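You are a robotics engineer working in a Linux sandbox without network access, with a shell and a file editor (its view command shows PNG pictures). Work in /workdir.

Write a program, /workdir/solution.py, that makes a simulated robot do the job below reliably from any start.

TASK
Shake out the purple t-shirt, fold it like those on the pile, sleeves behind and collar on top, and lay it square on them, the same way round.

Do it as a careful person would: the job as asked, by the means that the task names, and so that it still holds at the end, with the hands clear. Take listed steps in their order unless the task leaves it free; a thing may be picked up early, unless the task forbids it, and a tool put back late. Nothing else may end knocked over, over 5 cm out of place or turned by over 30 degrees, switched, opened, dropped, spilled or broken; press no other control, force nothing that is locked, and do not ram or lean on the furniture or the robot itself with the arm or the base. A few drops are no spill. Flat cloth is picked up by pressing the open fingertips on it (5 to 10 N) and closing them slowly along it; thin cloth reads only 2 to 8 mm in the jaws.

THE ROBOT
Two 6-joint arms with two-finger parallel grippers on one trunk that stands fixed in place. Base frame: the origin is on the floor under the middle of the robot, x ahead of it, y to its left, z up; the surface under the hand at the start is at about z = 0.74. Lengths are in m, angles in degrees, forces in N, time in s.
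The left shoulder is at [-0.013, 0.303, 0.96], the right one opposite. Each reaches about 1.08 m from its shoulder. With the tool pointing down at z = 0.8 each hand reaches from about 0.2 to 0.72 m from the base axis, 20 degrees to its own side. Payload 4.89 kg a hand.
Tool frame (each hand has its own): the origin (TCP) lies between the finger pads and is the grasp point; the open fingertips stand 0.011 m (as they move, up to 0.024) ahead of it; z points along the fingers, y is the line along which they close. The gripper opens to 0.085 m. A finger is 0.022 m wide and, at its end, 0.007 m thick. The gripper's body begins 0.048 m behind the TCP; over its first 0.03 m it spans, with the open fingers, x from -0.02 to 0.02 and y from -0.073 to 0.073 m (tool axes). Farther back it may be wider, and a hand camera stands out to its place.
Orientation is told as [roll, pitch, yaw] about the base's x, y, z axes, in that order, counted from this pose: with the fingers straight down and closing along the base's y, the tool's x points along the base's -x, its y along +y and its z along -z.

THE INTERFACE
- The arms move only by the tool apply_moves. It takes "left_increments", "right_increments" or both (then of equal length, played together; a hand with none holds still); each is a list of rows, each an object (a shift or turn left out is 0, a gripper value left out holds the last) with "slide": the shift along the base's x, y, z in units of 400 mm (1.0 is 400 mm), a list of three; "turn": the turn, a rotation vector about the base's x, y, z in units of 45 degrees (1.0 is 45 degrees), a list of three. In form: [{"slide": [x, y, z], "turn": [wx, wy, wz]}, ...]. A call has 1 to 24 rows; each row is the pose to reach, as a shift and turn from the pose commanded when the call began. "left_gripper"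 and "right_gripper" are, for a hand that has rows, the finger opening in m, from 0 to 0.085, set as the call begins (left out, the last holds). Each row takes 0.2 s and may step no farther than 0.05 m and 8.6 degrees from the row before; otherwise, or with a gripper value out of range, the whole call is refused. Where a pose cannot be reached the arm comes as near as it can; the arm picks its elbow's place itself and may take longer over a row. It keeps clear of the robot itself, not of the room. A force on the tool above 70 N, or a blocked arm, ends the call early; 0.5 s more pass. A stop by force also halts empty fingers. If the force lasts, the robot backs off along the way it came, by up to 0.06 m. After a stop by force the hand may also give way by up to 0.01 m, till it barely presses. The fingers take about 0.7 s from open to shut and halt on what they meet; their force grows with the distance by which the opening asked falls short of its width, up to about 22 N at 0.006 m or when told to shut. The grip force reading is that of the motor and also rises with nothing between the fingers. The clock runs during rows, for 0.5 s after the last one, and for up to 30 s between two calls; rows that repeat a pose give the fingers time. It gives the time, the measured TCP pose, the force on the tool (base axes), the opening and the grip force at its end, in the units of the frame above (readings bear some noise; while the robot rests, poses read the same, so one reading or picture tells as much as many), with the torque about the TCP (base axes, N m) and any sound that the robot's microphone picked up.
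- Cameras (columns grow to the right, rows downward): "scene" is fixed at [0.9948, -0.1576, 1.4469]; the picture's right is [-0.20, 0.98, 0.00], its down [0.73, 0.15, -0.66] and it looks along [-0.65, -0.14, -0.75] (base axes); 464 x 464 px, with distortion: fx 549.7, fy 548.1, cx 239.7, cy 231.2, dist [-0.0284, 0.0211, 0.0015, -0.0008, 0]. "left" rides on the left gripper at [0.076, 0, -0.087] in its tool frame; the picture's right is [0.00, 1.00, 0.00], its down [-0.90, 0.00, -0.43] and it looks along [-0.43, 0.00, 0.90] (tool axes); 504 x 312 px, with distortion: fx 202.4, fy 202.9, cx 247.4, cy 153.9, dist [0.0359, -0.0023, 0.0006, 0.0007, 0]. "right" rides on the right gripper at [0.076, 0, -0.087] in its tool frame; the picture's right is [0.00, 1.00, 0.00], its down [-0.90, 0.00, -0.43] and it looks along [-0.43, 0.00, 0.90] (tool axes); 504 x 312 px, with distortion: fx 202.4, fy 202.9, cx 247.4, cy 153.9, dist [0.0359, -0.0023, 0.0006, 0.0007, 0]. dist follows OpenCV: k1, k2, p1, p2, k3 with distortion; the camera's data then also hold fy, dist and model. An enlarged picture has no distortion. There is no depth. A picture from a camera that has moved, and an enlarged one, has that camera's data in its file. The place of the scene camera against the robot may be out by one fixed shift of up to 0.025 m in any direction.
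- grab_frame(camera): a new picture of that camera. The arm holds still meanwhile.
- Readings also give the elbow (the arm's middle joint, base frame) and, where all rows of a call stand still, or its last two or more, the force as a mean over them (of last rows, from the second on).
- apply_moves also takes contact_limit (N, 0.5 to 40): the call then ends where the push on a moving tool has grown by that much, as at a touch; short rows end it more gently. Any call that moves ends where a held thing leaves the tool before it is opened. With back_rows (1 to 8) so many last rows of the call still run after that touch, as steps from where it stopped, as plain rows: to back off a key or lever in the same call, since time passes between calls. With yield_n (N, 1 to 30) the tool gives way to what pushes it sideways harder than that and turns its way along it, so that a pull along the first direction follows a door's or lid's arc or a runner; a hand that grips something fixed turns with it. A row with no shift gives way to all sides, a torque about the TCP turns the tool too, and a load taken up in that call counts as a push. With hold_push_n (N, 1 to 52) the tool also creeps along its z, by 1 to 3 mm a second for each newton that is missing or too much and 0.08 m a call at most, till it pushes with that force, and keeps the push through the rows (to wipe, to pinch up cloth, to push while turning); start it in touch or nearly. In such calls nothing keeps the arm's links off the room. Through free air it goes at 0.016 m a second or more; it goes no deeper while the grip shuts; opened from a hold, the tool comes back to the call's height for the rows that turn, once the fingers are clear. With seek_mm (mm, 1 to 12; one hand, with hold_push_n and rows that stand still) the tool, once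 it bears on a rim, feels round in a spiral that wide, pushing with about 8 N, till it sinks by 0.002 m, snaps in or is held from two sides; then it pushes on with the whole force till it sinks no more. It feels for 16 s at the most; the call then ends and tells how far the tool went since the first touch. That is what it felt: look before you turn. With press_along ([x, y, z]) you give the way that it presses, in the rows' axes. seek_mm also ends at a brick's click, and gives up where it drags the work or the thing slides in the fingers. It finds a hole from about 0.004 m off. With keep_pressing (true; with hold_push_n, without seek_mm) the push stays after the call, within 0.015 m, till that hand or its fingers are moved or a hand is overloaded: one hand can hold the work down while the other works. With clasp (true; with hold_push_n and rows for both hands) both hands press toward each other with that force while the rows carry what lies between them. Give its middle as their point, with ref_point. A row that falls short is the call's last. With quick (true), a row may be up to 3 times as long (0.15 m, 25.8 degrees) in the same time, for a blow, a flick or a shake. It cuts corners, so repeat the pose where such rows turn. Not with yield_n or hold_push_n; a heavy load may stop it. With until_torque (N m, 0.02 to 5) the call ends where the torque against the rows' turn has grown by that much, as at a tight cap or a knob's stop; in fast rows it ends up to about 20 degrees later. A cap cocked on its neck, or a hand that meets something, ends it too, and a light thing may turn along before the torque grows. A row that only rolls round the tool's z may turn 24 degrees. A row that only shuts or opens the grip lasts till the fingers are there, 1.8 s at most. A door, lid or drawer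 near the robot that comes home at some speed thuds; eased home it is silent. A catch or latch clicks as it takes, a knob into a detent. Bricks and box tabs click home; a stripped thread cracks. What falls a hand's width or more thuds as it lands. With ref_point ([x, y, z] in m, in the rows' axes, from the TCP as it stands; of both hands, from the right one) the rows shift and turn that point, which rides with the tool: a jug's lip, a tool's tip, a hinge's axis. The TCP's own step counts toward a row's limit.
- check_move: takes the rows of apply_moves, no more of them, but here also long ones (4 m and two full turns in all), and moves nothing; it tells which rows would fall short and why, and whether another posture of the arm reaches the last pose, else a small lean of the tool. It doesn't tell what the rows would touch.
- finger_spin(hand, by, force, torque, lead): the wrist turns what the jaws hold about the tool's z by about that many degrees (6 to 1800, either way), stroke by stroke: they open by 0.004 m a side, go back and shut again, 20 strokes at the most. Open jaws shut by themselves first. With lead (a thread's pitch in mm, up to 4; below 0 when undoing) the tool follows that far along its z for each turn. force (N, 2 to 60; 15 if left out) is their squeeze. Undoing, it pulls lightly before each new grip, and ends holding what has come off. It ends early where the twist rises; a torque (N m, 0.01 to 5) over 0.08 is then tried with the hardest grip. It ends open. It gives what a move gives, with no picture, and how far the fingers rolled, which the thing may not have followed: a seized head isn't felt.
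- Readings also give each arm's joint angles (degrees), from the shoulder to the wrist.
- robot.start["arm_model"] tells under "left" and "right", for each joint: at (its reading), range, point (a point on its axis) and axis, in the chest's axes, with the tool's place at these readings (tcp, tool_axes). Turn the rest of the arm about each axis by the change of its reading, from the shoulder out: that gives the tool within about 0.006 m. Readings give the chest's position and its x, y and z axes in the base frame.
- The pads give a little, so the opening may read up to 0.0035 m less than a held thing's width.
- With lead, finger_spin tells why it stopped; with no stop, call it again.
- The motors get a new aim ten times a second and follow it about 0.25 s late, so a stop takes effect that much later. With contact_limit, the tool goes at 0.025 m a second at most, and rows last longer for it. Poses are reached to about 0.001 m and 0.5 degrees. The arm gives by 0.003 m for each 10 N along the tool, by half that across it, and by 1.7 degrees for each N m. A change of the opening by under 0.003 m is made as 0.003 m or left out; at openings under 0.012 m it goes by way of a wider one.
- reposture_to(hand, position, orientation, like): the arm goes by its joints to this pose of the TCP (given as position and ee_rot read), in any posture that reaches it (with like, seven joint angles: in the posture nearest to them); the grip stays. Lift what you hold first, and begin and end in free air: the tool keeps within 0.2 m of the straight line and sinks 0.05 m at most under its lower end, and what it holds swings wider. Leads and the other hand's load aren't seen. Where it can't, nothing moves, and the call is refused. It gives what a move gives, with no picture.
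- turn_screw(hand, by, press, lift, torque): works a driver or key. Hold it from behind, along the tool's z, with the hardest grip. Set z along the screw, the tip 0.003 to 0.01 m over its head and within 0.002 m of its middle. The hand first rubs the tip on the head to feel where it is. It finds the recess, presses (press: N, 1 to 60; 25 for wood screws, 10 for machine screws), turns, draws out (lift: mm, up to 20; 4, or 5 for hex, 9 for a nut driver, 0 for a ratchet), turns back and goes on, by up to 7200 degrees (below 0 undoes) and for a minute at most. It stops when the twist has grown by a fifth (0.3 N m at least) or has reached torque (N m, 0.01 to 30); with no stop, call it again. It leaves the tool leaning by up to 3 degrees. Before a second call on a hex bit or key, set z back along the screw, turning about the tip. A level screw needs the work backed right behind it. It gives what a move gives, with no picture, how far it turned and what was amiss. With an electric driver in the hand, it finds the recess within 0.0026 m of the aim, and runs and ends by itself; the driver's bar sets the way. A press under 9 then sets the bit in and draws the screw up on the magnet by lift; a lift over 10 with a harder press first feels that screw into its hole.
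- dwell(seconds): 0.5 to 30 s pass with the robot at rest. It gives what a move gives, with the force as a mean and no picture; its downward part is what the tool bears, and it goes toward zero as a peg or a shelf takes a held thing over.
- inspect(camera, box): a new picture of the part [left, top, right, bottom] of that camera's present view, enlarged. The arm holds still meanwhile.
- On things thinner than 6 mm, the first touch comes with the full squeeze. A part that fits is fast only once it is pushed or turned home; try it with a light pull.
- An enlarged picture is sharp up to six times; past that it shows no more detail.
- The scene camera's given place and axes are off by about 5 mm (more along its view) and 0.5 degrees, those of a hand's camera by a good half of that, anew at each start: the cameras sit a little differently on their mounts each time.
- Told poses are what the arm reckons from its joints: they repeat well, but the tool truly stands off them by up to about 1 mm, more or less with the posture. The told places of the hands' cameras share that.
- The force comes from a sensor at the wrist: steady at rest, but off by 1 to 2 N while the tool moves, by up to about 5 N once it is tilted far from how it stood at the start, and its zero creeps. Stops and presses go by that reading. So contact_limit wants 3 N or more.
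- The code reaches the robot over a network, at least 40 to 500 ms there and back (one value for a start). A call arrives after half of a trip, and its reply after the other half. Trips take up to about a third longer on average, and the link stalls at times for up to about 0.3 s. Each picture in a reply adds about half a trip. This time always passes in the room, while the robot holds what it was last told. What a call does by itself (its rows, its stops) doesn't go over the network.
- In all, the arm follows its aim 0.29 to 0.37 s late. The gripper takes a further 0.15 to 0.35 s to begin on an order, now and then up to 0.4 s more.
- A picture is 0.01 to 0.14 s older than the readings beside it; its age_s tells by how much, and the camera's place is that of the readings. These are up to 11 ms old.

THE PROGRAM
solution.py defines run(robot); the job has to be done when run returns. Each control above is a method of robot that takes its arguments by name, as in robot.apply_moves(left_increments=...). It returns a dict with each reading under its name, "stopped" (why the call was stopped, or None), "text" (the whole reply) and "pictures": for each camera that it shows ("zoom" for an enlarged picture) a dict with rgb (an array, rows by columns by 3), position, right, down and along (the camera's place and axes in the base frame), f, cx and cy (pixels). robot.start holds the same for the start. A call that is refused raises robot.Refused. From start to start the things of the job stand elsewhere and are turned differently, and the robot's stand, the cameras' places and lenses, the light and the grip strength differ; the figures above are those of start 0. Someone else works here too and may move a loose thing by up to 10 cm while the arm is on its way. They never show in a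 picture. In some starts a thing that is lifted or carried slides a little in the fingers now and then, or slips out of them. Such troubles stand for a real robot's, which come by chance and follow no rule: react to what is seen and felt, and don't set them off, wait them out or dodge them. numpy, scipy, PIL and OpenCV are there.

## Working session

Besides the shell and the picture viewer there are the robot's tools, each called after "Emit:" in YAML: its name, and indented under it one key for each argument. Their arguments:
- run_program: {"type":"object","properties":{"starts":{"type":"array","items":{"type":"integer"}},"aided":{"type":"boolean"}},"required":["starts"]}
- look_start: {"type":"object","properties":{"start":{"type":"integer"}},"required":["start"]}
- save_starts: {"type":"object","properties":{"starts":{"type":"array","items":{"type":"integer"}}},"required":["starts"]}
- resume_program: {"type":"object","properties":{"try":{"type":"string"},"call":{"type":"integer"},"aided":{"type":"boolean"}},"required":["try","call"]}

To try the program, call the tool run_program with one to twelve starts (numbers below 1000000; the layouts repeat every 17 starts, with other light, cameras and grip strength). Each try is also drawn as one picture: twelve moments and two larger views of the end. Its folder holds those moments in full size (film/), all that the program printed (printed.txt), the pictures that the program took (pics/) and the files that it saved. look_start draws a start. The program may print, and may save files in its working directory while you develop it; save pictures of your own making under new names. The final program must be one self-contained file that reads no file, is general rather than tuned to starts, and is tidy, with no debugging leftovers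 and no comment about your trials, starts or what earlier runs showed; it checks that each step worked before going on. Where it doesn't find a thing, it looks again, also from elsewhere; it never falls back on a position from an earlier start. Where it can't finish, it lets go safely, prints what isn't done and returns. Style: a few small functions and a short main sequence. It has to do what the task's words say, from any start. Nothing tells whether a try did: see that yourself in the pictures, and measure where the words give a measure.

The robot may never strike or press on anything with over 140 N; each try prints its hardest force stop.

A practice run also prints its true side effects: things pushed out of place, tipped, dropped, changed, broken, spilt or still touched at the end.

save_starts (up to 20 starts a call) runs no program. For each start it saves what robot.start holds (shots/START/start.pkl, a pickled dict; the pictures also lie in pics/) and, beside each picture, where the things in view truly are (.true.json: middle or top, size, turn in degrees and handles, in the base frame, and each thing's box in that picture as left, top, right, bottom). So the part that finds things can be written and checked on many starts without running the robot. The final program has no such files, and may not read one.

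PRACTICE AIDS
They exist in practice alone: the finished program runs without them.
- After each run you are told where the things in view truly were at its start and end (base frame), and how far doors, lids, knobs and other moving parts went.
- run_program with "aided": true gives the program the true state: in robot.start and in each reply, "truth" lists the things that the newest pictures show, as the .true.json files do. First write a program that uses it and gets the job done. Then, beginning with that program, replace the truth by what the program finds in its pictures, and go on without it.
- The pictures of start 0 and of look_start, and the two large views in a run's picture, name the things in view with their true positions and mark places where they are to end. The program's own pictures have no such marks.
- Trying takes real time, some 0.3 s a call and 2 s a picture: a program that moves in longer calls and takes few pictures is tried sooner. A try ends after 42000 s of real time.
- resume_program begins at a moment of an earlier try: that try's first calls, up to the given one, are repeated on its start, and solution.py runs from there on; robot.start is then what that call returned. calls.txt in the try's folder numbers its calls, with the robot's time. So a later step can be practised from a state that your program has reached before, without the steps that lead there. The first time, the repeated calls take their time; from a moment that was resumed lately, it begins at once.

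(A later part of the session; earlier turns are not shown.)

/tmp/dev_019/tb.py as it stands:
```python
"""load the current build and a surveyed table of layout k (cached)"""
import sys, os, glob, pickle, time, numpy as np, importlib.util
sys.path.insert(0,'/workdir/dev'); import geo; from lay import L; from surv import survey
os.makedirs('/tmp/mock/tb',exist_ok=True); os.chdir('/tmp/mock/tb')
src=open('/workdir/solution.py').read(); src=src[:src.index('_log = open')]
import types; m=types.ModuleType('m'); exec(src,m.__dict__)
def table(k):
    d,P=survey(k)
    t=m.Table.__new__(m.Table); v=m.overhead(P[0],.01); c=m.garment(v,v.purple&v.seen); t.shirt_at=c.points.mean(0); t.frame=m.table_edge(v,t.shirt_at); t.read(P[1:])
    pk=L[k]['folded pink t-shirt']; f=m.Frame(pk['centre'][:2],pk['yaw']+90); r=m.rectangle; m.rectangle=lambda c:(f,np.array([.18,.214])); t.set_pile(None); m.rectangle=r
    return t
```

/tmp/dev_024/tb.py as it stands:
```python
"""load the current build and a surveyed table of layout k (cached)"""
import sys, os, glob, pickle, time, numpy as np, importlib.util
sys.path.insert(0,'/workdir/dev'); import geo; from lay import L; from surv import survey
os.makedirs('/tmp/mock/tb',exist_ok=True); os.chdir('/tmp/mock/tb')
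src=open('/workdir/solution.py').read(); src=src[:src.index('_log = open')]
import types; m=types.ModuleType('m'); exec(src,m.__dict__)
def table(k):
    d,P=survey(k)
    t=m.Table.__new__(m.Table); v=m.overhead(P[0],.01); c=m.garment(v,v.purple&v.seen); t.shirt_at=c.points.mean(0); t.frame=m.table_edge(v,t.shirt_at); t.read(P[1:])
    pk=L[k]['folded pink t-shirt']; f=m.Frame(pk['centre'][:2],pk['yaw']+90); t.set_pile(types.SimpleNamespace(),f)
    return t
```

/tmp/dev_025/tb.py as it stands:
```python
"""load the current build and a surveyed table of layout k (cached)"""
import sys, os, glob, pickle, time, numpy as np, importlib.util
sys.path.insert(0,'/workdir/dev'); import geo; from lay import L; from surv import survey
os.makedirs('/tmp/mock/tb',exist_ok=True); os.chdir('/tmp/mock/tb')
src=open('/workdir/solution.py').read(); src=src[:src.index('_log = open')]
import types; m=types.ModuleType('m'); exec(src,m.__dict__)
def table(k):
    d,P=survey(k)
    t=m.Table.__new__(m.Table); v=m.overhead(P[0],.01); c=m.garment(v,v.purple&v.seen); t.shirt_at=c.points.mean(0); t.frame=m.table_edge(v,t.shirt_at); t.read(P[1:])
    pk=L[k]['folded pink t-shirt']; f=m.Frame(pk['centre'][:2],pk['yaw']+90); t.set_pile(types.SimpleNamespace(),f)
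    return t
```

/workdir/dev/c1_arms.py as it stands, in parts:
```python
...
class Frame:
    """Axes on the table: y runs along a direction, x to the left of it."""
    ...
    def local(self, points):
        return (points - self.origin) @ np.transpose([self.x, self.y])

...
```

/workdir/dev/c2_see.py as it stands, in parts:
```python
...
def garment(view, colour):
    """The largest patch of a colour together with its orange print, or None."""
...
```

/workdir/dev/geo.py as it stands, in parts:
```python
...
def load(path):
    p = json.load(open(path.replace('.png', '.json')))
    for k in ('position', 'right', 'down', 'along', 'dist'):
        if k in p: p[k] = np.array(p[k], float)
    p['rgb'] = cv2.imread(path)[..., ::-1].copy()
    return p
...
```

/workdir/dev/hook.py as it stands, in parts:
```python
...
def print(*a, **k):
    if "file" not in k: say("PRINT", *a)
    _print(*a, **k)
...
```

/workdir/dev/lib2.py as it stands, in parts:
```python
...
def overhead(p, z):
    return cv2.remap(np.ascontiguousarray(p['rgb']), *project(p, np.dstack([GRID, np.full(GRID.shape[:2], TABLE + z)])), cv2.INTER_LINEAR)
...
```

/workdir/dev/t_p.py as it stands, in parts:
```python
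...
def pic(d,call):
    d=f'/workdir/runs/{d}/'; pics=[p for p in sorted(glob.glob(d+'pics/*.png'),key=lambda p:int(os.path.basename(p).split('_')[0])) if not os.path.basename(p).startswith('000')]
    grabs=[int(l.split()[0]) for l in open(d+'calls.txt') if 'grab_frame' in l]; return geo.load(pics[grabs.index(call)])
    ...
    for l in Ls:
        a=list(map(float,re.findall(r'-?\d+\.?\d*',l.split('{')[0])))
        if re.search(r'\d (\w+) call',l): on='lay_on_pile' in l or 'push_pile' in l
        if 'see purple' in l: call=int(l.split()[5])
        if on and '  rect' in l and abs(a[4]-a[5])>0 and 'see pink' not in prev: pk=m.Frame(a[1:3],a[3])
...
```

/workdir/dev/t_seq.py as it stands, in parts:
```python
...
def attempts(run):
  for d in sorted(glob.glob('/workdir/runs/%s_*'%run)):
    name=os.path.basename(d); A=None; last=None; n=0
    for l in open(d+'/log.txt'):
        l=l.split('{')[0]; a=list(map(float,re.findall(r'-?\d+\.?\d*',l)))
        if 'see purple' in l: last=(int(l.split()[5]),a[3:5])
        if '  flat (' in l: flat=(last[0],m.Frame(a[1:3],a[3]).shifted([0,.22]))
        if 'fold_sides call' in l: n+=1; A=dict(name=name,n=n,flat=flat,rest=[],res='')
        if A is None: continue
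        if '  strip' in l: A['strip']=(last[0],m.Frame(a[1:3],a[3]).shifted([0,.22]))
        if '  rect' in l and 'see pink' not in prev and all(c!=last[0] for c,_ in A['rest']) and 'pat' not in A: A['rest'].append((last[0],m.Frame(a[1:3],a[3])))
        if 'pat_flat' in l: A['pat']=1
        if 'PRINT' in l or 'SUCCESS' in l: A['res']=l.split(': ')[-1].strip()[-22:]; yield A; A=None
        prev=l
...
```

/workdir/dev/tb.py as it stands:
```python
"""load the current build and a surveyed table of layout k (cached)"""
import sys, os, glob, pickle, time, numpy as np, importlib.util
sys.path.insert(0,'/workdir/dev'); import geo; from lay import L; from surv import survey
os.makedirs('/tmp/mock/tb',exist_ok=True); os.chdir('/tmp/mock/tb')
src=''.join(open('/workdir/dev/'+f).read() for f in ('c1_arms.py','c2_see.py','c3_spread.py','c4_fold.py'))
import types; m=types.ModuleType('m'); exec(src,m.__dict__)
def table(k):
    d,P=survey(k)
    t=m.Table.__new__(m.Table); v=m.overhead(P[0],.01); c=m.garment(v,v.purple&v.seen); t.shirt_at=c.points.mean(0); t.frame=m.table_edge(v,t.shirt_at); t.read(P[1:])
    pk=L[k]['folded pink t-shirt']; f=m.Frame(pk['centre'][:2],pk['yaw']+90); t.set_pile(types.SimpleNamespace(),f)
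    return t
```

View /workdir/v/b.png

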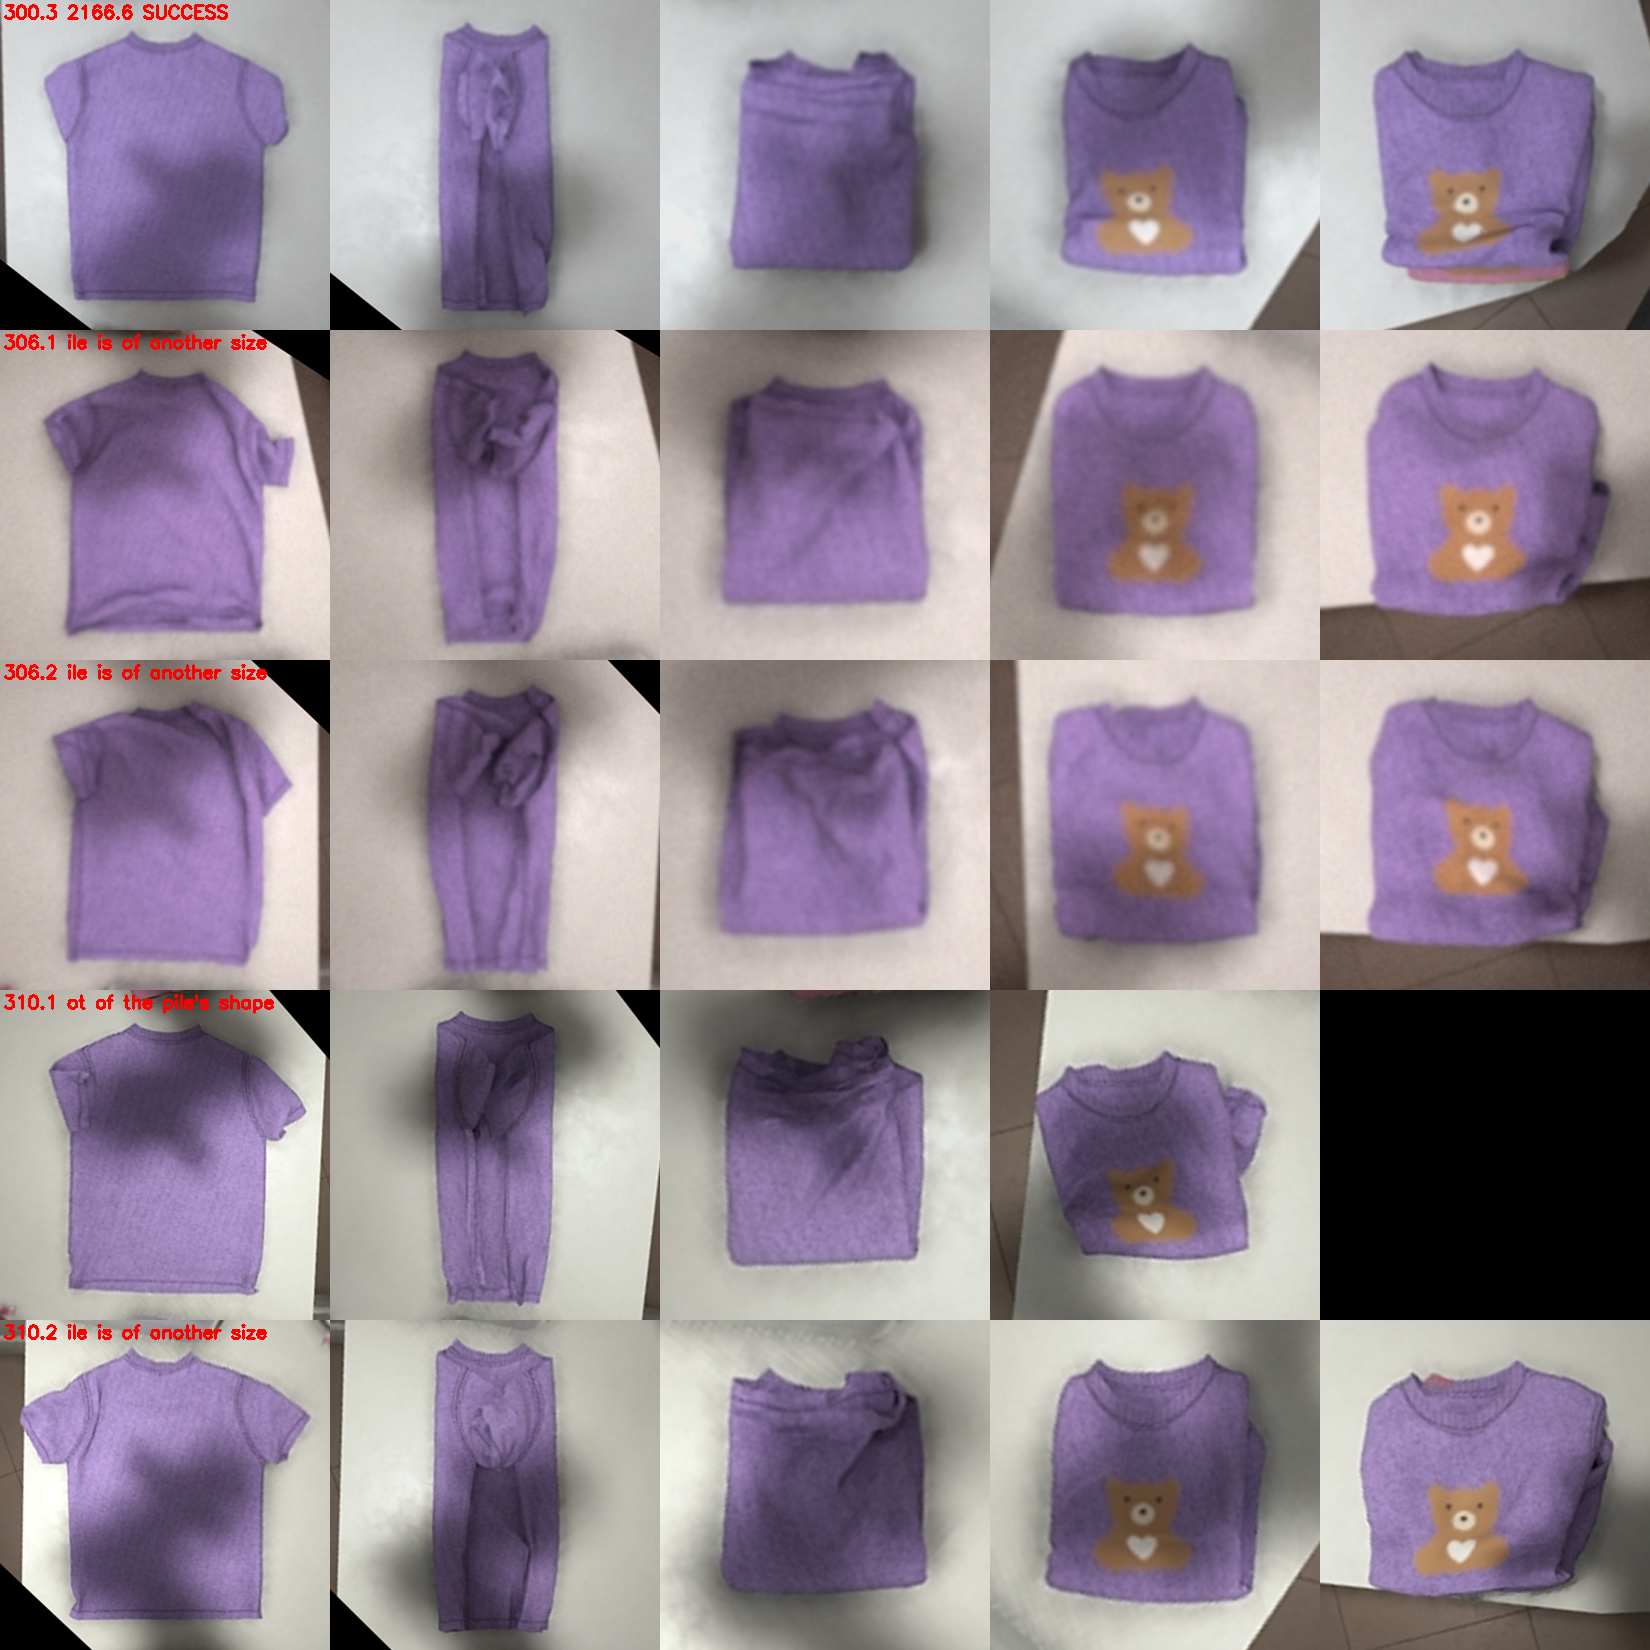

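View /workdir/v/c.png

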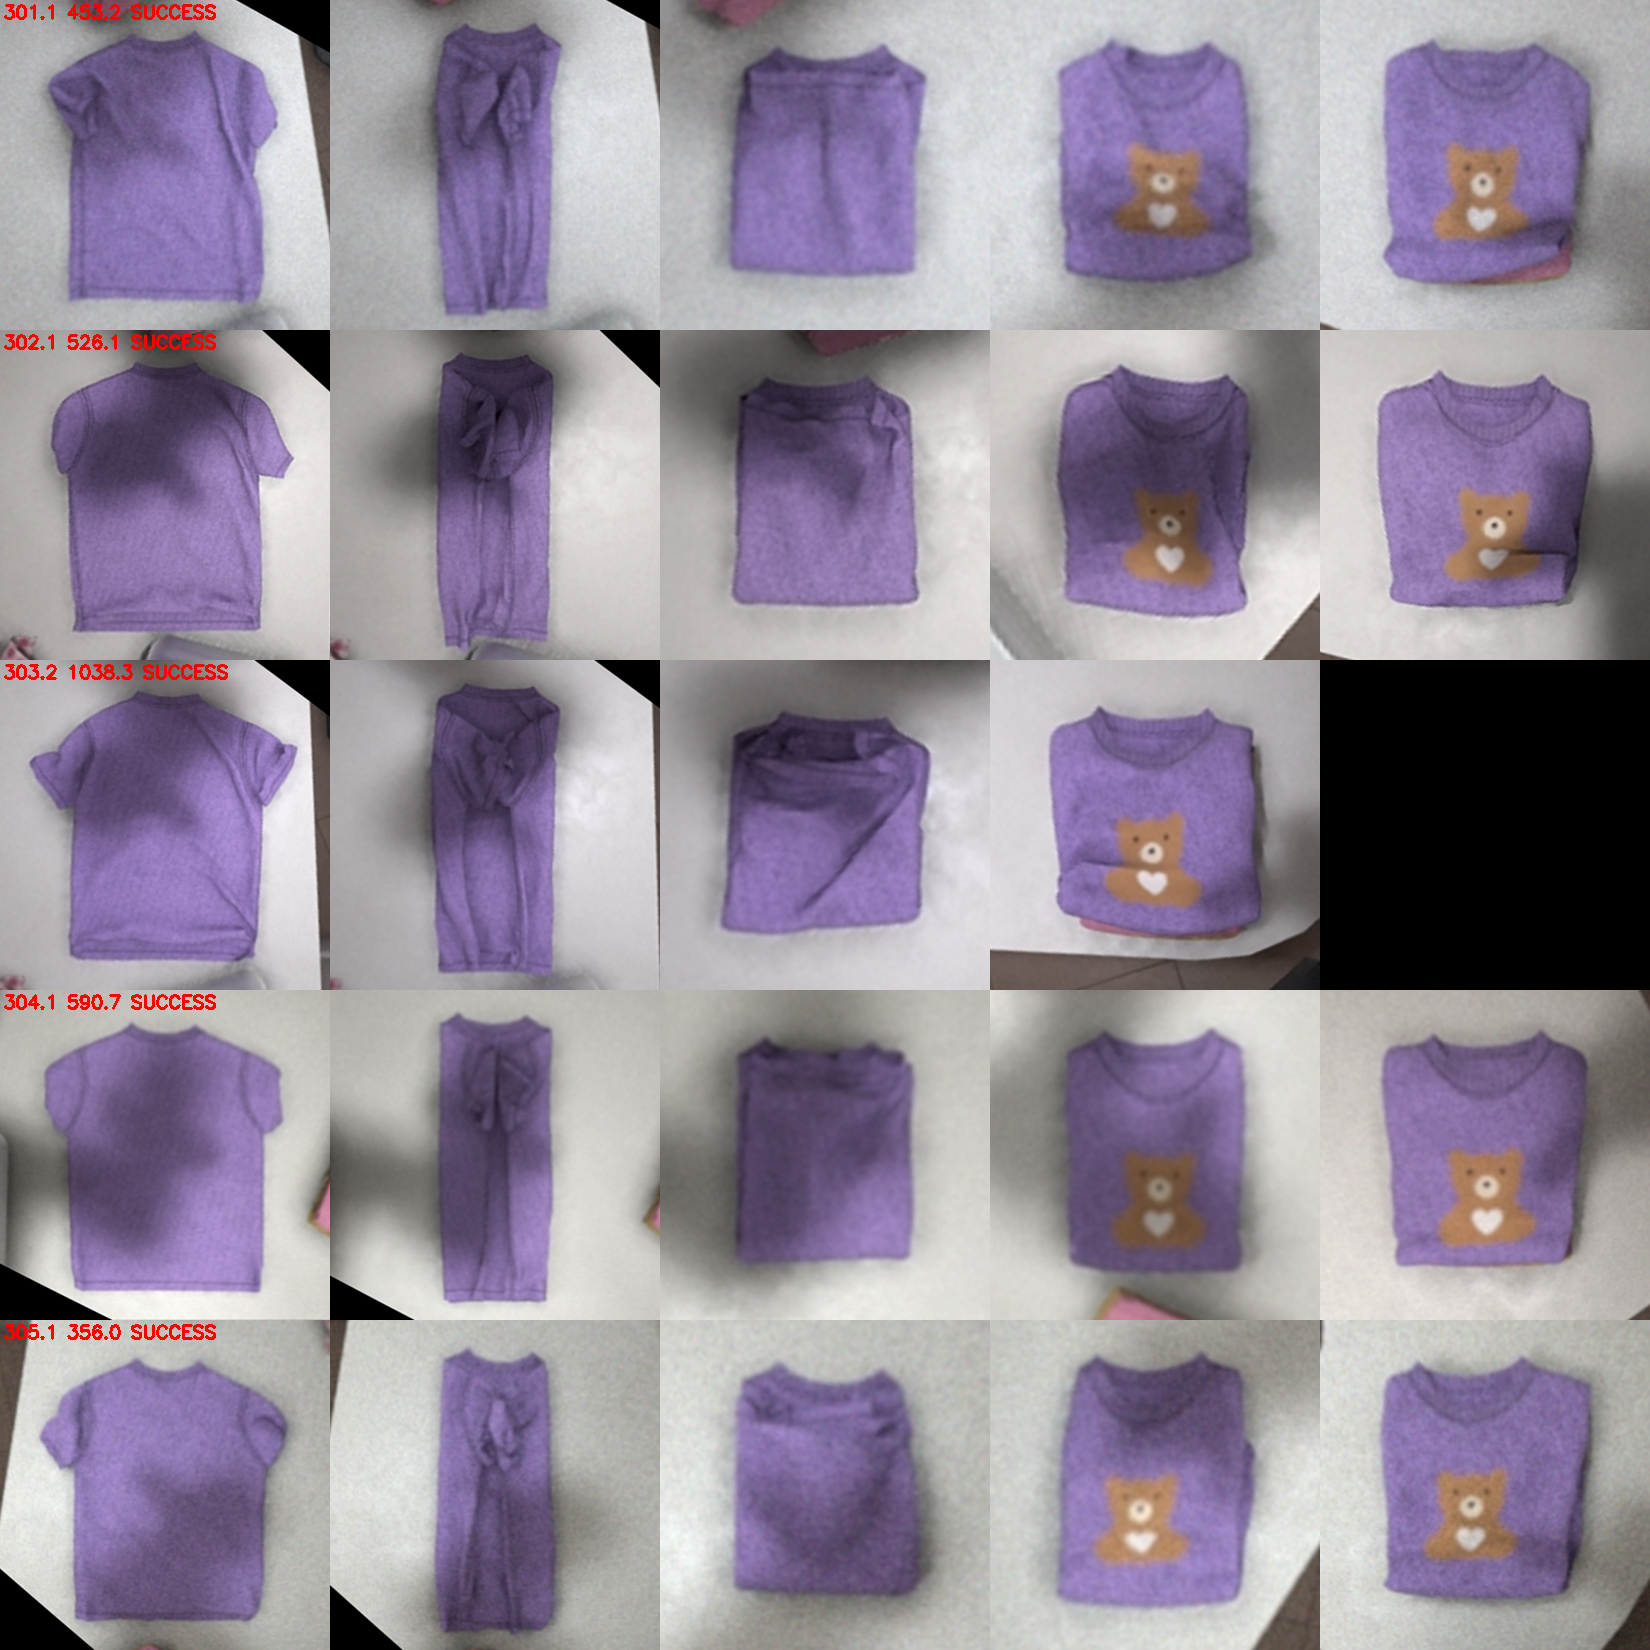

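```bash
cd /workdir; python3 - <<'EOF'
import glob,re,os
for d in sorted(glob.glob('runs/035_*')):
    n=0; on=False; out=[]
    for l in open(d+'/log.txt'):
        l=l.split('{')[0].strip()
        if '  flat (' in l: flat=l.split('flat ')[1]
        if 'fold_sides call' in l: n+=1; on='side'; out=[f'{d[-3:]}.{n} {flat}']; P=[]
        if not on: continue
        if 'fold_in_half' in l: on='half'; out.append('\n    HALF')
        if 'lay_on_pile' in l: on='stack'; out.append('\n    STACK')
        if ' plan [' in l: P=[]
        if 'closing' in l and re.search(r'(left|right) closing',l):
            a=l.split(); P.append(a[1][0]+(f'({a[5]})' if a[5]!='0' else '')+('' if on=='side' else re.sub(r'.*leans ','',l).replace(' ','')))
        if ' flap ' in l: a=l.split(); F=(F if ' flap ' in prev else [])+[a[2].replace('-1','-').replace('1','+')+a[3][0]+a[-1][1:]]
        if '  pinch' in l: out.append(('/'.join(F) if on=='side' else '')+':'+''.join(P)+('' if 'True' in l else '!FAIL'))
        if '  strip' in l: out.append('w'+str([round(1000*(b-a)) for a,b in eval(l[l.index('[['):])]))
        if '  rect' in l and 'see pink' not in prev and on=='stack' and 'pat' not in out: r=re.findall(r'\[([\d.]+), ([\d.]+)\] extent',l)[0]; (r!=globals().get('r0')) and out.append('<%s x %s>'%r); r0=r
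        if 'pat_flat' in l: out.append('pat')
        if 'PRINT' in l or 'SUCCESS' in l: print(' '.join(out),'=>',l[-25:]); on=False
        prev=l
EOF
```

```text
300.1 ([0.916, -0.269], 204) [0.398, 0.411] -h.074/-s.126:lr +s.098:r +h.057:r 
    HALF w[138, 167, 186, 183, 179] :r[0,8,8,15,22,22,22]l(20)[38,31,31,31,31,31,31] 
    STACK <0.182 x 0.22> :r[0,0,0,0,0,0,0,8,15,22,22,17,21]l[23,15,15,17,24,31,46,47,38,38,38,38,46] <0.202 x 0.231> pat => angs down the pile's side
300.2 ([0.89, -0.188], 227) [0.457, 0.424] -h.075/-s.14:lr +s.146:r +h.038:r 
    HALF w[120, 153, 175, 179, 183] :r(-20)[8,8,11,11,17,24,24]l(65)[52,42,44,48,53,59,59] 
    STACK <0.183 x 0.22> :r[0,0,0,0,0,0,0,11,17,17,21,24,31]l[30,27,27,27,27,34,48,54,44,34,38,42,54] <0.2 x 0.234> pat => angs down the pile's side
300.3 ([0.56, -0.504], 44) [0.393, 0.436] +h.069/+s.107:rl -s.113:r -h.063:r 
    HALF w[160, 168, 171, 165, 160] :l[22,17,17,21,27,27,27]r[15,15,8,11,15,15,15] 
    STACK <0.171 x 0.201> :l[8,8,15,15,15,15,15,24,17,21,27,34,34]r[15,15,8,8,8,17,24,30,31,31,24,24,15] <0.171 x 0.207> :l[8,17,21,27,32,38,54,65,50,34,27,27,27]r[45,32,21,32,17,8,8,11,11,11,11,0,8] <0.202 x 0.199> pat => 2166.6 SUCCESS
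301.1 ([0.906, -0.204], 216) [0.371, 0.439] -h.075/-s.097:lr +s.102:r +h.073:r 
    HALF w[155, 167, 169, 175, 180] :r[0,8,8,15,22,22,22]l(40)[38,24,24,24,17,17,17] 
    STACK <0.177 x 0.209> :r[0,0,0,0,0,0,0,8,15,22,31,31,31]l[22,17,17,24,17,17,15,17,17,11,17,21,21] <0.179 x 0.218> :l[0,0,0,8,17,31,53,62,52,38,38,53,55]r[30,22,22,15,8,0,0,11,17,17,17,24,17] <0.188 x 0.218> pat => 453.2 SUCCESS
302.1 ([0.879, -0.208], 227) [0.39, 0.436] -h.071/-s.122:lr +s.099:r +h.039:r 
    HALF w[156, 167, 169, 170, 171] :r(-20)[8,11,11,11,17,24,24]l(40)[37,53,55,54,53,48,42] 
    STACK <0.171 x 0.211> :r[0,0,0,0,0,0,0,8,11,21,21,21,15]l[30,21,27,27,27,38,50,65,64,48,44,48,38] <0.175 x 0.224> :l[8,17,21,32,38,42,53,59,48,32,27,27,32]r[38,34,27,31,15,8,8,11,17,24,24,24,17] <0.196 x 0.212> pat => 526.1 SUCCESS
303.1 ([0.859, -0.2], 228) [0.415, 0.435] -h.072/-s.122:lr +s.127:r +h.073:r 
    HALF w[143, 172, 185, 181, 178] :r[15,11,8,15,15,15,15]l(65)[38,27,27,27,24,38,42] 
    STACK <0.19 x 0.209> :r[7,0,0,0,0,0,0,7,15,15,17,17,22]l[15,21,21,27,32,38,50,57,44,34,38,38,42] <0.2 x 0.22> pat => angs down the pile's side
303.2 ([0.872, -0.192], 223) [0.431, 0.437] -h.071/-s.128:lr +s.133:r +h.072:r 
    HALF w[168, 177, 183, 188, 187] :r(-20)[7,11,11,17,24,24,24]l(65)[68,31,11,11,21,21,32]!FAIL w[169, 177, 182, 186, 185] :r[8,8,8,15,23,23,23]l(65)[45,27,21,21,21,17,27] 
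    STACK <0.188 x 0.201> :r[0,0,0,0,0,0,0,8,15,15,15,8,8]l[30,24,27,27,27,34,50,60,48,32,30,31,27] <0.193 x 0.206> pat => 1038.3 SUCCESS
304.1 ([0.446, 0.12], 0) [0.38, 0.429] -h.073/-s.103:rl +h.068/+s.109:rl 
    HALF w[152, 160, 166, 160, 162] :l[0,8,8,15,22,22,24]r[15,17,17,21,21,21,17] 
    STACK <0.166 x 0.202> :l[8,8,8,8,0,0,0,8,15,22,30,30,30]r[7,7,7,7,11,17,27,34,38,38,38,38,38] <0.166 x 0.22> :l[8,0,0,0,0,8,17,21,17,24,27,34,34]r[30,30,31,27,17,15,8,8,17,24,22,30,30] <0.184 x 0.211> pat => 590.7 SUCCESS
305.1 ([0.612, -0.444], 54) [0.4, 0.425] +h.064/+s.12:rl -s.11:r -h.07:r 
    HALF w[172, 181, 172, 167, 161] :l[15,11,11,17,22,22,22]r[15,15,15,8,11,11,11] 
    STACK <0.174 x 0.208> :l[0,0,8,8,8,8,15,17,17,24,31,31,31]r[22,22,15,11,15,24,21,27,32,21,17,17,17] <0.179 x 0.229> :l[0,8,11,21,27,38,48,54,44,34,27,27,17]r[30,24,21,21,17,8,8,8,15,24,24,24,27] <0.191 x 0.216> pat => 356.0 SUCCESS
306.1 ([0.899, -0.291], 213) [0.401, 0.424] -h.074/-s.123:l(-20)r +s.109:r +h.081:r 
    HALF w[144, 175, 185, 187, 188] :r[0,8,8,15,22,22,30]l(40)[45,38,31,31,31,31,31] 
    STACK <0.191 x 0.208> :r[0,0,0,0,0,0,0,11,17,24,27,34,34]l[30,30,30,30,30,30,31,27,32,38,34,40,40] <0.194 x 0.227> :l[0,0,0,8,11,24,44,54,44,34,34,34,34]r[30,24,22,15,7,0,0,7,17,24,24,17,11] <0.217 x 0.226> => e pile is of another size
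306.2 ([0.89, -0.238], 225) [0.385, 0.425] -h.072/-s.116:l(-20)r +s.097:r +h.074:r 
    HALF w[153, 168, 192, 191, 188] :r(-40)[38,17,17,21,21,27,27]l(40)[30,47,54,59,53,44,38] 
    STACK <0.195 x 0.21> :r[0,0,0,0,0,0,0,8,15,22,30,30,30]l[30,30,30,30,30,30,30,31,34,38,42,42,42] <0.197 x 0.224> :l[0,0,0,7,15,30,53,69,53,38,30,30,30]r[22,22,17,11,0,0,0,8,15,15,15,15,8] <0.215 x 0.23> pat => e pile is of another size
306.3 ([0.93, -0.276], 215) [0.467, 0.421] -h.074/-s.15:l(-20)r +s.146:r +h.069:r 
    HALF w[141, 158, 172, 178, 176] w[139, 156, 169, 176, 173] w[139, 156, 169, 177, 174] w[141, 156, 169, 176, 174] => uld not be folded in half
306.4 ([0.914, -0.275], 214) [0.408, 0.415] -h.074/-s.115:l(-20)r +s.121:r +h.039:r 
    HALF w[152, 180, 184, 181, 181] w[150, 180, 183, 178, 179] :r[0,8,8,15,22,22,22]l(40)[52,38,31,31,31,24,24] 
    STACK <0.186 x 0.208> :r[0,0,0,0,0,0,0,8,17,17,17,11,7]l[38,38,38,38,38,40,55,69,53,47,44,37,37] <0.19 x 0.234> pat =>  pushed back to its place
307.1 ([0.679, 0.348], -80) [0.389, 0.435] -h.064/-s.114:lr +h.072/+s.106:lr(-20) 
    HALF w[163, 165, 170, 173, 175] :l(-20)[30,17,11,11,17,17,11]r[15,31,46,46,46,47,40] 
    STACK <0.173 x 0.204> :r[0,0,8,11,0,0,0,11,11,21,27,32,32]l[30,27,34,40,17,17,27,38,27,27,32,38,38] <0.186 x 0.221> pat => angs down the pile's side
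307.2 ([0.691, 0.352], -81) [0.372, 0.425] -h.068/-s.104:lr +h.067/+s.097:lr(-20) 
    HALF w[155, 173, 185, 173, 170] :l(-20)[15,11,11,17,17,17,15]r[30,46,47,55,55,45,52] 
    STACK <0.183 x 0.207> :r[8,8,8,8,7,7,0,11,11,21,32,32,32]l[38,45,45,46,27,24,38,46,46,45,38,38,38] <0.187 x 0.221> pat => 1118.8 SUCCESS
308.1 ([0.525, -0.558], 45) [0.454, 0.42] +h.076/+s.117:rl -s.167:r -h.023:r 
    HALF w[123, 164, 183, 186, 183] :l(-40)[45,38,31,30,30,38,47]r(20)[38,53,55,62,60,48,44] 
    STACK <0.187 x 0.202> :l[15,15,15,22,22,30,31,34,34,27,27,32,32]r[15,15,15,8,11,11,11,17,22,30,30,31,21] <0.197 x 0.216> :l[8,17,24,34,34,37,44,44,37,27,27,27,34]r[22,8,8,8,0,0,0,11,11,21,21,11,8] <0.204 x 0.215> pat => 817.8 SUCCESS
309.1 ([0.542, 0.163], -10) [0.401, 0.43] -h.074/-s.111:lr +s.121:l +h.045:l 
    HALF w[149, 163, 168, 170, 168] :l[0,8,8,15,15,8,0]r[15,17,17,21,21,17,22] 
    STACK <0.166 x 0.201> :l[0,0,0,0,0,0,8,22,22,24,31,31,31]r[7,7,11,17,17,24,34,47,47,46,46,46,46] <0.172 x 0.218> :l[0,0,0,0,0,11,21,32,27,27,27,34,34]r[30,27,24,24,15,8,0,7,15,24,24,31,31] <0.2 x 0.209> pat => 386.4 SUCCESS
310.1 ([0.844, -0.272], 228) [0.414, 0.434] -h.075/-s.141:l(-20)r +s.1:r +h.076:r 
    HALF w[143, 164, 175, 178, 179] :r(-40)[22,17,17,17,17,21,27]l[22,46,53,53,46,38,47] 
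    STACK <0.186 x 0.205> :r[0,0,8,8,0,0,0,8,15,22,30,30,31]l[30,31,34,40,27,21,17,15,15,17,11,11,0] <0.217 x 0.199> => s not of the pile's shape
310.2 ([0.549, -0.557], 46) [0.467, 0.438] +s.147:r +h.035:r -s.148:r -h.032:r 
    HALF w[170, 189, 188, 183, 179] :l[38,24,24,27,27,21,17]r[8,17,17,21,27,24,22] 
    STACK <0.19 x 0.206> :l[15,15,15,22,22,22,24,27,27,21,27,34,34]r[8,8,8,0,8,15,22,30,30,24,24,15,8] <0.197 x 0.221> :l[22,27,38,44,48,53,59,65,48,32,32,32,32]r[53,27,27,38,17,8,8,11,17,17,17,17,38] <0.226 x 0.207> => e pile is of another size
310.3 ([0.526, -0.572], 47) [0.402, 0.438] +h.072/+s.117:rl -s.119:r -h.062:r 
    HALF w[165, 181, 182, 180, 179] w[163, 179, 180, 178, 178] w[163, 179, 180, 178, 177] :l(-20)[38,30,22,24,27,32,32]r[8,17,24,27,27,24,24] 
    STACK <0.182 x 0.202> :l[15,15,15,23,23,31,34,38,34,27,32,32,32]r[15,15,15,15,15,8,11,17,17,24,24,24,15] <0.185 x 0.219> :l[22,27,38,42,48,48,57,60,48,32,32,32,38]r[52,31,31,24,8,8,8,11,17,17,8,59,48] <0.203 x 0.211> pat => angs down the pile's side
310.4 ([0.523, -0.573], 49) [0.424, 0.431] +h.071:r +h.059:r =>  would not stay folded in
311.1 ([0.446, 0.087], 0) [0.379, 0.433] +h.066/+s.099:rl -h.071/-s.109:rl 
    HALF w[142, 152, 162, 160, 164] :l[0,7,7,15,15,15,15]r[22,24,24,27,27,27,24] 
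    STACK <0.167 x 0.203> :l[0,0,0,0,0,0,0,8,15,22,30,30,30]r[8,8,8,8,11,17,27,34,38,38,38,38,38] <0.165 x 0.223> :l[0,0,0,0,0,0,0,7,17,24,31,31,31]r[30,30,31,27,21,17,15,17,27,32,37,37,37] <0.179 x 0.209> pat => 410.8 SUCCESS
```

```bash
cd /workdir/dev; export OMP_NUM_THREADS=1; cat > t_tw.py <<'EOF'
"""each hang: sideways lean at pinch / end for both hands, edges before / after"""
from t_p import *
NUM=lambda l: list(map(float,re.findall(r'-?\d+\.?\d*',l)))
def edges(name,call,f,z):
    v=m.overhead(pic(name,call),z); c=m.garment(v,v.purple&v.seen); x,y=f.local(c.points).T
    return np.array([np.percentile(x[(y>a)&(y<b)],[99.5,.5]) for a,b in ((.02,.085),(-.09,-.05))])
R=[]
for d in sorted(sum([glob.glob('/workdir/runs/%s_*'%r) for r in sys.argv[1:]],[])):
    name=os.path.basename(d); on=False; job=None; prev=''
    for l in open(d+'/log.txt'):
        l=l.split('{')[0]; a=NUM(l)
        if re.search(r'\d (\w+) call',l): on=any(k in l for k in('lay_on_pile','push_pile'))
        if on and ' plan [' in l and '(' in l: goal=m.Frame(a[-4:-2],a[-2]); H={}
        if on and re.search(r'(left|right) closing',l): H[l.split()[1]]=(a[2],np.array(a[3:9]),np.array(a[9:15]))
        if on and '  rect' in l and 'see pink' not in prev: pk=m.Frame(a[1:3],a[3]); pkcall=call
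        if on and '  pinch True' in l: job=(pk,pkcall,goal,dict(H),emblem)
        if 'see purple' in l:
            call=int(l.split()[5]); emblem=a[6]
            if job and on:
                pk,c0,g,H,e=job; job=None; flip=e<20; high=list(H.values())[0][2][2]>.05
                try: e0=edges(name,c0,pk,.014); e1=edges(name,call,g,.057 if high else .014)
                except Exception as ex: continue
                if flip: e0=-e0[:,::-1]
                s=-1 if flip else 1; hs=sorted(H,key=lambda h:-g.local(H[h][2][:2])[0])
                l0=[s*H[h][1][3:5]@pk.x for h in hs]; l1=[H[h][2][3:5]@g.x for h in hs]
                row=[flip,high,*l0,*l1,*(1000*e0.ravel()),*(1000*(e1-e0).ravel())]; R.append(row)
                print(name[:3],name[9:].rjust(3),'flip' if flip else '    ','pile' if high else '    ',hs[0][0],'lean0',np.round(l0).astype(int),'lean1',np.round(l1).astype(int),'askew',[int(H[h][0]) for h in hs],'before',np.round(1000*e0.ravel()).astype(int),'change top L,R bottom L,R',np.round(1000*(e1-e0).ravel()).astype(int))
        prev=l
np.save('/tmp/tw.npy',np.array(R,float))
EOF
timeout 550 python3 t_tw.py 031 032 033 034 035
```

```text
033  65 flip      r lean0 [ 15 -15] lean1 [14  3] askew [0, 0] before [ 92 -95  98 -93] change top L,R bottom L,R [  6 -13  -6  -9]
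033  65      pile l lean0 [ -8 -23] lean1 [-2 -6] askew [0, 0] before [ 100 -102  105  -94] change top L,R bottom L,R [ 1  9  2 -9]
033  67 flip      r lean0 [30  0] lean1 [16 19] askew [0, 0] before [ 87 -84  93 -92] change top L,R bottom L,R [ 19   0   2 -21]
033  67      pile l lean0 [  0 -22] lean1 [ 15 -37] askew [0, 0] before [ 113  -77  101 -106] change top L,R bottom L,R [-13 -10  -1  -1]
033  70 flip      r lean0 [ 15 -15] lean1 [4 2] askew [0, 0] before [ 93 -87  88 -93] change top L,R bottom L,R [-6 -5 -3  4]
033  70      pile l lean0 [ -8 -45] lean1 [3 0] askew [0, 0] before [ 92 -87  84 -90] change top L,R bottom L,R [  6 -23   9  -2]
033  71 flip      r lean0 [7 0] lean1 [13  2] askew [0, 0] before [ 78 -84  90 -89] change top L,R bottom L,R [14  3 -1 -2]
033  71      pile l lean0 [22 -7] lean1 [ 1 -4] askew [0, 0] before [ 97 -80  89 -91] change top L,R bottom L,R [ -2 -15  -5 -15]
033  72 flip      l lean0 [37  0] lean1 [37 -1] askew [0, 0] before [ 96 -89  90 -92] change top L,R bottom L,R [ 3 -2  2 -6]
033  72      pile l lean0 [  0 -30] lean1 [ 10 -52] askew [0, 0] before [ 97 -94  92 -97] change top L,R bottom L,R [ -3 -11  -6   1]
033  73 flip      r lean0 [7 0] lean1 [16  1] askew [0, 0] before [ 89 -92  91 -90] change top L,R bottom L,R [ 5 -4 -3 -2]
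033  73      pile l lean0 [  0 -30] lean1 [ 2 -3] askew [0, 0] before [ 95 -95  92 -88] change top L,R bottom L,R [  1 -14   0 -10]
033  73 flip pile l lean0 [8 0] lean1 [6 3] askew [0, 0] before [ 95 -91  94 -98] change top L,R bottom L,R [ 3  6  4 -1]
033  75 flip      r lean0 [8 0] lean1 [12  3] askew [0, 0] before [ 96 -91  91 -94] change top L,R bottom L,R [ 2 -1  3  6]
033  75      pile l lean0 [  8 -23] lean1 [ 2 -5] askew [0, 0] before [ 95 -94  92 -90] change top L,R bottom L,R [ -4 -14   0  -4]
033  76 flip pile l lean0 [30  0] lean1 [ 21 -15] askew [0, 0] before [ 103  -95   91 -102] change top L,R bottom L,R [ 3 -8 10  5]
033  77 flip pile l lean0 [37  0] lean1 [27 -7] askew [0, 0] before [ 95 -95  94 -95] change top L,R bottom L,R [  0 -10   9  -5]
033  77 flip pile l lean0 [30  0] lean1 [50 14] askew [0, 0] before [  97 -100  103  -99] change top L,R bottom L,R [ -9 -17  -3  -7]
033  78 flip      r lean0 [22  0] lean1 [11 -3] askew [0, 0] before [  98 -103   94  -89] change top L,R bottom L,R [18  0  4 -6]
033  78           r lean0 [  0 -22] lean1 [-6 -2] askew [0, 0] before [ 109 -109   95  -99] change top L,R bottom L,R [  2  -2   4 -20]
033  79 flip      r lean0 [15 -7] lean1 [16  3] askew [0, 0] before [ 103 -100   96  -97] change top L,R bottom L,R [ -4 -22  -1 -10]
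034  35 flip pile l lean0 [7 0] lean1 [ 4 -3] askew [0, 0] before [ 90 -90  90 -91] change top L,R bottom L,R [ 7 -2  3  5]
034  36 flip      r lean0 [ 15 -15] lean1 [10  4] askew [0, 0] before [ 83 -84  88 -86] change top L,R bottom L,R [ 6 -2 -4  6]
034  36      pile l lean0 [ -7 -45] lean1 [4 0] askew [0, 0] before [ 88 -87  85 -79] change top L,R bottom L,R [ -4 -20  -2  -9]
034  37 flip      r lean0 [8 0] lean1 [21 -6] askew [0, 0] before [ 80 -83  86 -87] change top L,R bottom L,R [ 6 -4 -3  3]
034  37      pile l lean0 [  8 -28] lean1 [ -2 -41] askew [0, 20] before [ 86 -85  81 -89] change top L,R bottom L,R [-3 -3 -1  2]
034  38 flip      l lean0 [37 -8] lean1 [44 -1] askew [0, 0] before [ 87 -88  88 -90] change top L,R bottom L,R [  1  -3  -7 -11]
034  38      pile l lean0 [  0 -30] lean1 [ 13 -66] askew [0, 0] before [ 93 -87  90 -89] change top L,R bottom L,R [  4 -14   5   0]
034  41 flip      r lean0 [8 0] lean1 [14  2] askew [0, 0] before [ 83 -82  89 -88] change top L,R bottom L,R [-3 -7 -5 -2]
034  41      pile l lean0 [  0 -30] lean1 [ 4 -3] askew [0, 0] before [ 88 -88  85 -88] change top L,R bottom L,R [-11 -23   1 -11]
034  42 flip pile l lean0 [37  0] lean1 [ 27 -10] askew [0, 0] before [ 92 -87  94 -99] change top L,R bottom L,R [8 5 4 3]
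034  43 flip      r lean0 [23 -7] lean1 [26  2] askew [0, 0] before [ 93 -89  87 -92] change top L,R bottom L,R [12 -9  1 -2]
034  43 flip      l lean0 [30  0] lean1 [-28 -22] askew [0, 0] before [ 98 -90  73 -95] change top L,R bottom L,R [-17 -28   0 -13]
034  44 flip      r lean0 [30  0] lean1 [11 -4] askew [0, 0] before [ 87 -89  85 -83] change top L,R bottom L,R [17 -3 -4 -4]
034  46 flip      l lean0 [15  0] lean1 [-13  -6] askew [0, 0] before [ 89 -90  92 -90] change top L,R bottom L,R [15  8  4  6]
034  46      pile l lean0 [ -7 -30] lean1 [  1 -39] askew [0, 0] before [ 94 -94  89 -90] change top L,R bottom L,R [ -3 -20  -1  -6]
034  47 flip      r lean0 [ 15 -15] lean1 [10  3] askew [0, 0] before [ 78 -81  85 -83] change top L,R bottom L,R [ 1 -3 -1  2]
034  47      pile l lean0 [ -7 -45] lean1 [ 6 -4] askew [0, 0] before [ 84 -80  81 -86] change top L,R bottom L,R [ 21 -29  16  -9]
034  50 flip      r lean0 [ 15 -15] lean1 [13  4] askew [0, 0] before [ 83 -89  89 -83] change top L,R bottom L,R [  8 -23  -2 -17]
034  50      pile l lean0 [  0 -30] lean1 [ 33 -26] askew [0, 0] before [ 101 -103  102  -87] change top L,R bottom L,R [ -6   0  -6 -20]
035 300 flip pile l lean0 [22  0] lean1 [ 9 19] askew [0, 0] before [ 87 -89  93 -92] change top L,R bottom L,R [ 10 -12   6 -11]
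035 300 flip pile l lean0 [30  0] lean1 [31 25] askew [0, 0] before [ 95 -89  87 -94] change top L,R bottom L,R [12 -6 14 -5]
035 300 flip      r lean0 [15 -7] lean1 [8 3] askew [0, 0] before [ 85 -81  84 -90] change top L,R bottom L,R [ 4 -2 -2  3]
035 300      pile l lean0 [ -7 -45] lean1 [5 5] askew [0, 0] before [ 86 -86  87 -84] change top L,R bottom L,R [  9 -26   7  -7]
035 301 flip      l lean0 [22  0] lean1 [17 -2] askew [0, 0] before [ 94 -83  86 -90] change top L,R bottom L,R [-7 -9  1  1]
035 301      pile l lean0 [  0 -30] lean1 [38  1] askew [0, 0] before [ 91 -88  86 -91] change top L,R bottom L,R [ -2 -19  11  10]
035 302 flip      l lean0 [30  0] lean1 [-12 -12] askew [0, 0] before [ 83 -84  87 -87] change top L,R bottom L,R [16  4  3 10]
035 302      pile l lean0 [ -8 -37] lean1 [13  1] askew [0, 0] before [ 90 -89  84 -82] change top L,R bottom L,R [ -2 -26   0 -12]
035 303 flip pile l lean0 [15 -7] lean1 [30 22] askew [0, 0] before [  96  -91   90 -100] change top L,R bottom L,R [ -2 -12   9  -1]
035 303 flip pile l lean0 [30  0] lean1 [20  1] askew [0, 0] before [ 99 -89  91 -97] change top L,R bottom L,R [7 1 5 0]
035 304 flip      r lean0 [ 7 -7] lean1 [21 -2] askew [0, 0] before [ 81 -82  82 -83] change top L,R bottom L,R [ 5 -2  0  3]
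035 304      pile l lean0 [  8 -30] lean1 [  1 -12] askew [0, 0] before [ 86 -84  82 -80] change top L,R bottom L,R [  3 -19   2  -6]
035 305 flip      r lean0 [23  0] lean1 [12  4] askew [0, 0] before [ 82 -85  90 -87] change top L,R bottom L,R [ 6 -6 -5 -2]
035 305      pile l lean0 [  0 -30] lean1 [ 15 -16] askew [0, 0] before [ 87 -92  91 -84] change top L,R bottom L,R [  7 -10   0  -8]
035 306 flip      l lean0 [30  0] lean1 [29 -1] askew [0, 0] before [ 93 -93  98 -98] change top L,R bottom L,R [  0 -11  -5   1]
035 306      pile l lean0 [  0 -30] lean1 [5 5] askew [0, 0] before [ 98 -98  96 -95] change top L,R bottom L,R [  8 -15  14  -9]
035 306 flip      l lean0 [30  0] lean1 [31  1] askew [0, 0] before [  98  -89   98 -102] change top L,R bottom L,R [ 3 -8 -2  4]
035 306      pile l lean0 [  0 -23] lean1 [2 0] askew [0, 0] before [101 -95  96 -99] change top L,R bottom L,R [ 9 -4 10 -2]
035 306 flip pile l lean0 [38  0] lean1 [30 -7] askew [0, 0] before [ 94 -91  92 -92] change top L,R bottom L,R [ 3 -4  3 -1]
035 307 flip pile l lean0 [30  0] lean1 [9 3] askew [0, 0] before [ 90 -84  83 -90] change top L,R bottom L,R [ 6 -9  2  2]
035 307 flip pile l lean0 [37  7] lean1 [32  0] askew [0, 0] before [ 88 -86  96 -94] change top L,R bottom L,R [12  0 -1  4]
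035 308 flip      r lean0 [ 15 -15] lean1 [21  2] askew [0, 0] before [ 91 -93  95 -93] change top L,R bottom L,R [15 -3 -2 -4]
035 308      pile l lean0 [ -8 -22] lean1 [9 5] askew [0, 0] before [ 102 -100   95  -95] change top L,R bottom L,R [ 1 -7  5 -3]
035 309 flip      r lean0 [8 0] lean1 [16 -1] askew [0, 0] before [ 81 -82  85 -84] change top L,R bottom L,R [  1 -10   0   0]
035 309      pile l lean0 [  0 -30] lean1 [ 0 -7] askew [0, 0] before [ 86 -88  86 -83] change top L,R bottom L,R [ 10 -23   7  -9]
035 310 flip      l lean0 [30  0] lean1 [0 8] askew [0, 0] before [ 93 -93  89 -93] change top L,R bottom L,R [ 25 -19   8   2]
035 310 flip      r lean0 [  7 -15] lean1 [4 2] askew [0, 0] before [ 92 -92  96 -99] change top L,R bottom L,R [  5 -11  -4  -5]
035 310      pile l lean0 [-23 -53] lean1 [ 10 -37] askew [0, 0] before [  96 -103  102  -96] change top L,R bottom L,R [ 18 -13  10  -1]
035 310 flip      r lean0 [ 15 -15] lean1 [12 -4] askew [0, 0] before [ 88 -90  94 -92] change top L,R bottom L,R [ 3 -4 -4 -2]
035 310      pile l lean0 [-22 -53] lean1 [ 13 -48] askew [0, 0] before [ 92 -92  93 -91] change top L,R bottom L,R [  4 -20   0   2]
035 311 flip      r lean0 [8 0] lean1 [20 -3] askew [0, 0] before [ 82 -83  86 -80] change top L,R bottom L,R [ 0 -2 -5 -1]
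035 311      pile l lean0 [  0 -30] lean1 [  3 -12] askew [0, 0] before [ 82 -86  82 -80] change top L,R bottom L,R [  2 -14  -1  -6]
```

```bash
cd /workdir/dev; python3 - <<'EOF'
import numpy as np
R=np.load('/tmp/tw.npy'); R=R[R[:,4]>-20]
# per side, outward positive
S=np.vstack([np.c_[R[:,0],R[:,1],R[:,2],R[:,4],-R[:,3],-R[:,5],R[:,10],R[:,12],np.ones(len(R))],np.c_[R[:,0],R[:,1],-R[:,3],-R[:,5],R[:,2],R[:,4],-R[:,11],-R[:,13],-np.ones(len(R))]])
def fit(cols,y,names):
    X=np.c_[np.ones(len(S)),cols]; b,res,*_=np.linalg.lstsq(X,y,rcond=None); s=(res[0]/(len(y)-X.shape[1]))**.5; se=s*np.sqrt(np.diag(np.linalg.inv(X.T@X)))
    print('  '+', '.join(f'{n} {v:.2f}±{e:.2f}' for n,v,e in zip(['c']+names,b,se)),'sd',round(s,1))
for nm,y in (('top',S[:,6]),('bottom',S[:,7])):
    print(nm); fit(S[:,[0,1,2,3,4,5,8]],y,['flip','pile','lean0','lean1','olean0','olean1','left']); fit(S[:,[2,3]],y,['lean0','lean1'])
for lo,hi in ((-30,-4),(-4,4),(4,12),(12,19),(19,26),(26,34),(34,60)):
    k=(S[:,2]>=lo)&(S[:,2]<hi); print(lo,hi,k.sum(),'top',S[k,6].mean().round(1),S[k,6].std().round(1),'bottom',S[k,7].mean().round(1), 'flip only',S[k&(S[:,0]==1),6].mean().round(1),(k&(S[:,0]==1)).sum(),'noflip',S[k&(S[:,0]==0),6].mean().round(1))
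for fl in (1,0):
  k=R[:,0]==fl; print('flip',fl,'total widening top',(R[k,10]-R[k,11]).mean(),'bottom',(R[k,12]-R[k,13]).mean())
EOF
```

```text
top
  c 4.26±2.58, flip -2.33±1.67, pile -0.55±1.66, lean0 0.35±0.08, lean1 -0.16±0.05, olean0 0.08±0.08, olean1 -0.02±0.05, left -1.29±0.69 sd 7.3
  c 4.29±0.83, lean0 0.30±0.04, lean1 -0.19±0.05 sd 7.4
bottom
  c 1.57±1.99, flip -2.15±1.28, pile 2.04±1.28, lean0 0.12±0.06, lean1 -0.12±0.04, olean0 0.08±0.06, olean1 -0.06±0.04, left -0.60±0.53 sd 5.6
  c 2.18±0.67, lean0 0.09±0.04, lean1 -0.11±0.04 sd 5.9
-30 -4 11 top 4.6 8.0 bottom 3.8 flip only -0.2 1 noflip 5.1
-4 4 42 top 3.2 6.9 bottom 1.6 flip only 4.4 29 noflip 0.5
4 12 21 top 5.1 6.3 bottom 1.1 flip only 5.6 17 noflip 2.5
12 19 19 top 5.8 7.0 bottom 0.6 flip only 5.8 19 noflip nan
19 26 12 top 5.5 7.9 bottom 3.5 flip only 7.7 5 noflip 4.0
26 34 24 top 11.9 8.5 bottom 4.3 flip only 9.1 11 noflip 14.2
34 60 13 top 14.2 9.9 bottom 3.6 flip only 4.7 6 noflip 22.5
flip 1 total widening top 11.328797511900074 bottom 2.1294588136706407
flip 0 total widening top 16.21637496824509 bottom 8.93163452299824<stdin>:11: RuntimeWarning: Mean of empty slice.
numpy/_core/_methods.py:144: RuntimeWarning: invalid value encountered in scalar divide
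  ret = ret.dtype.type(ret / rcount)
```

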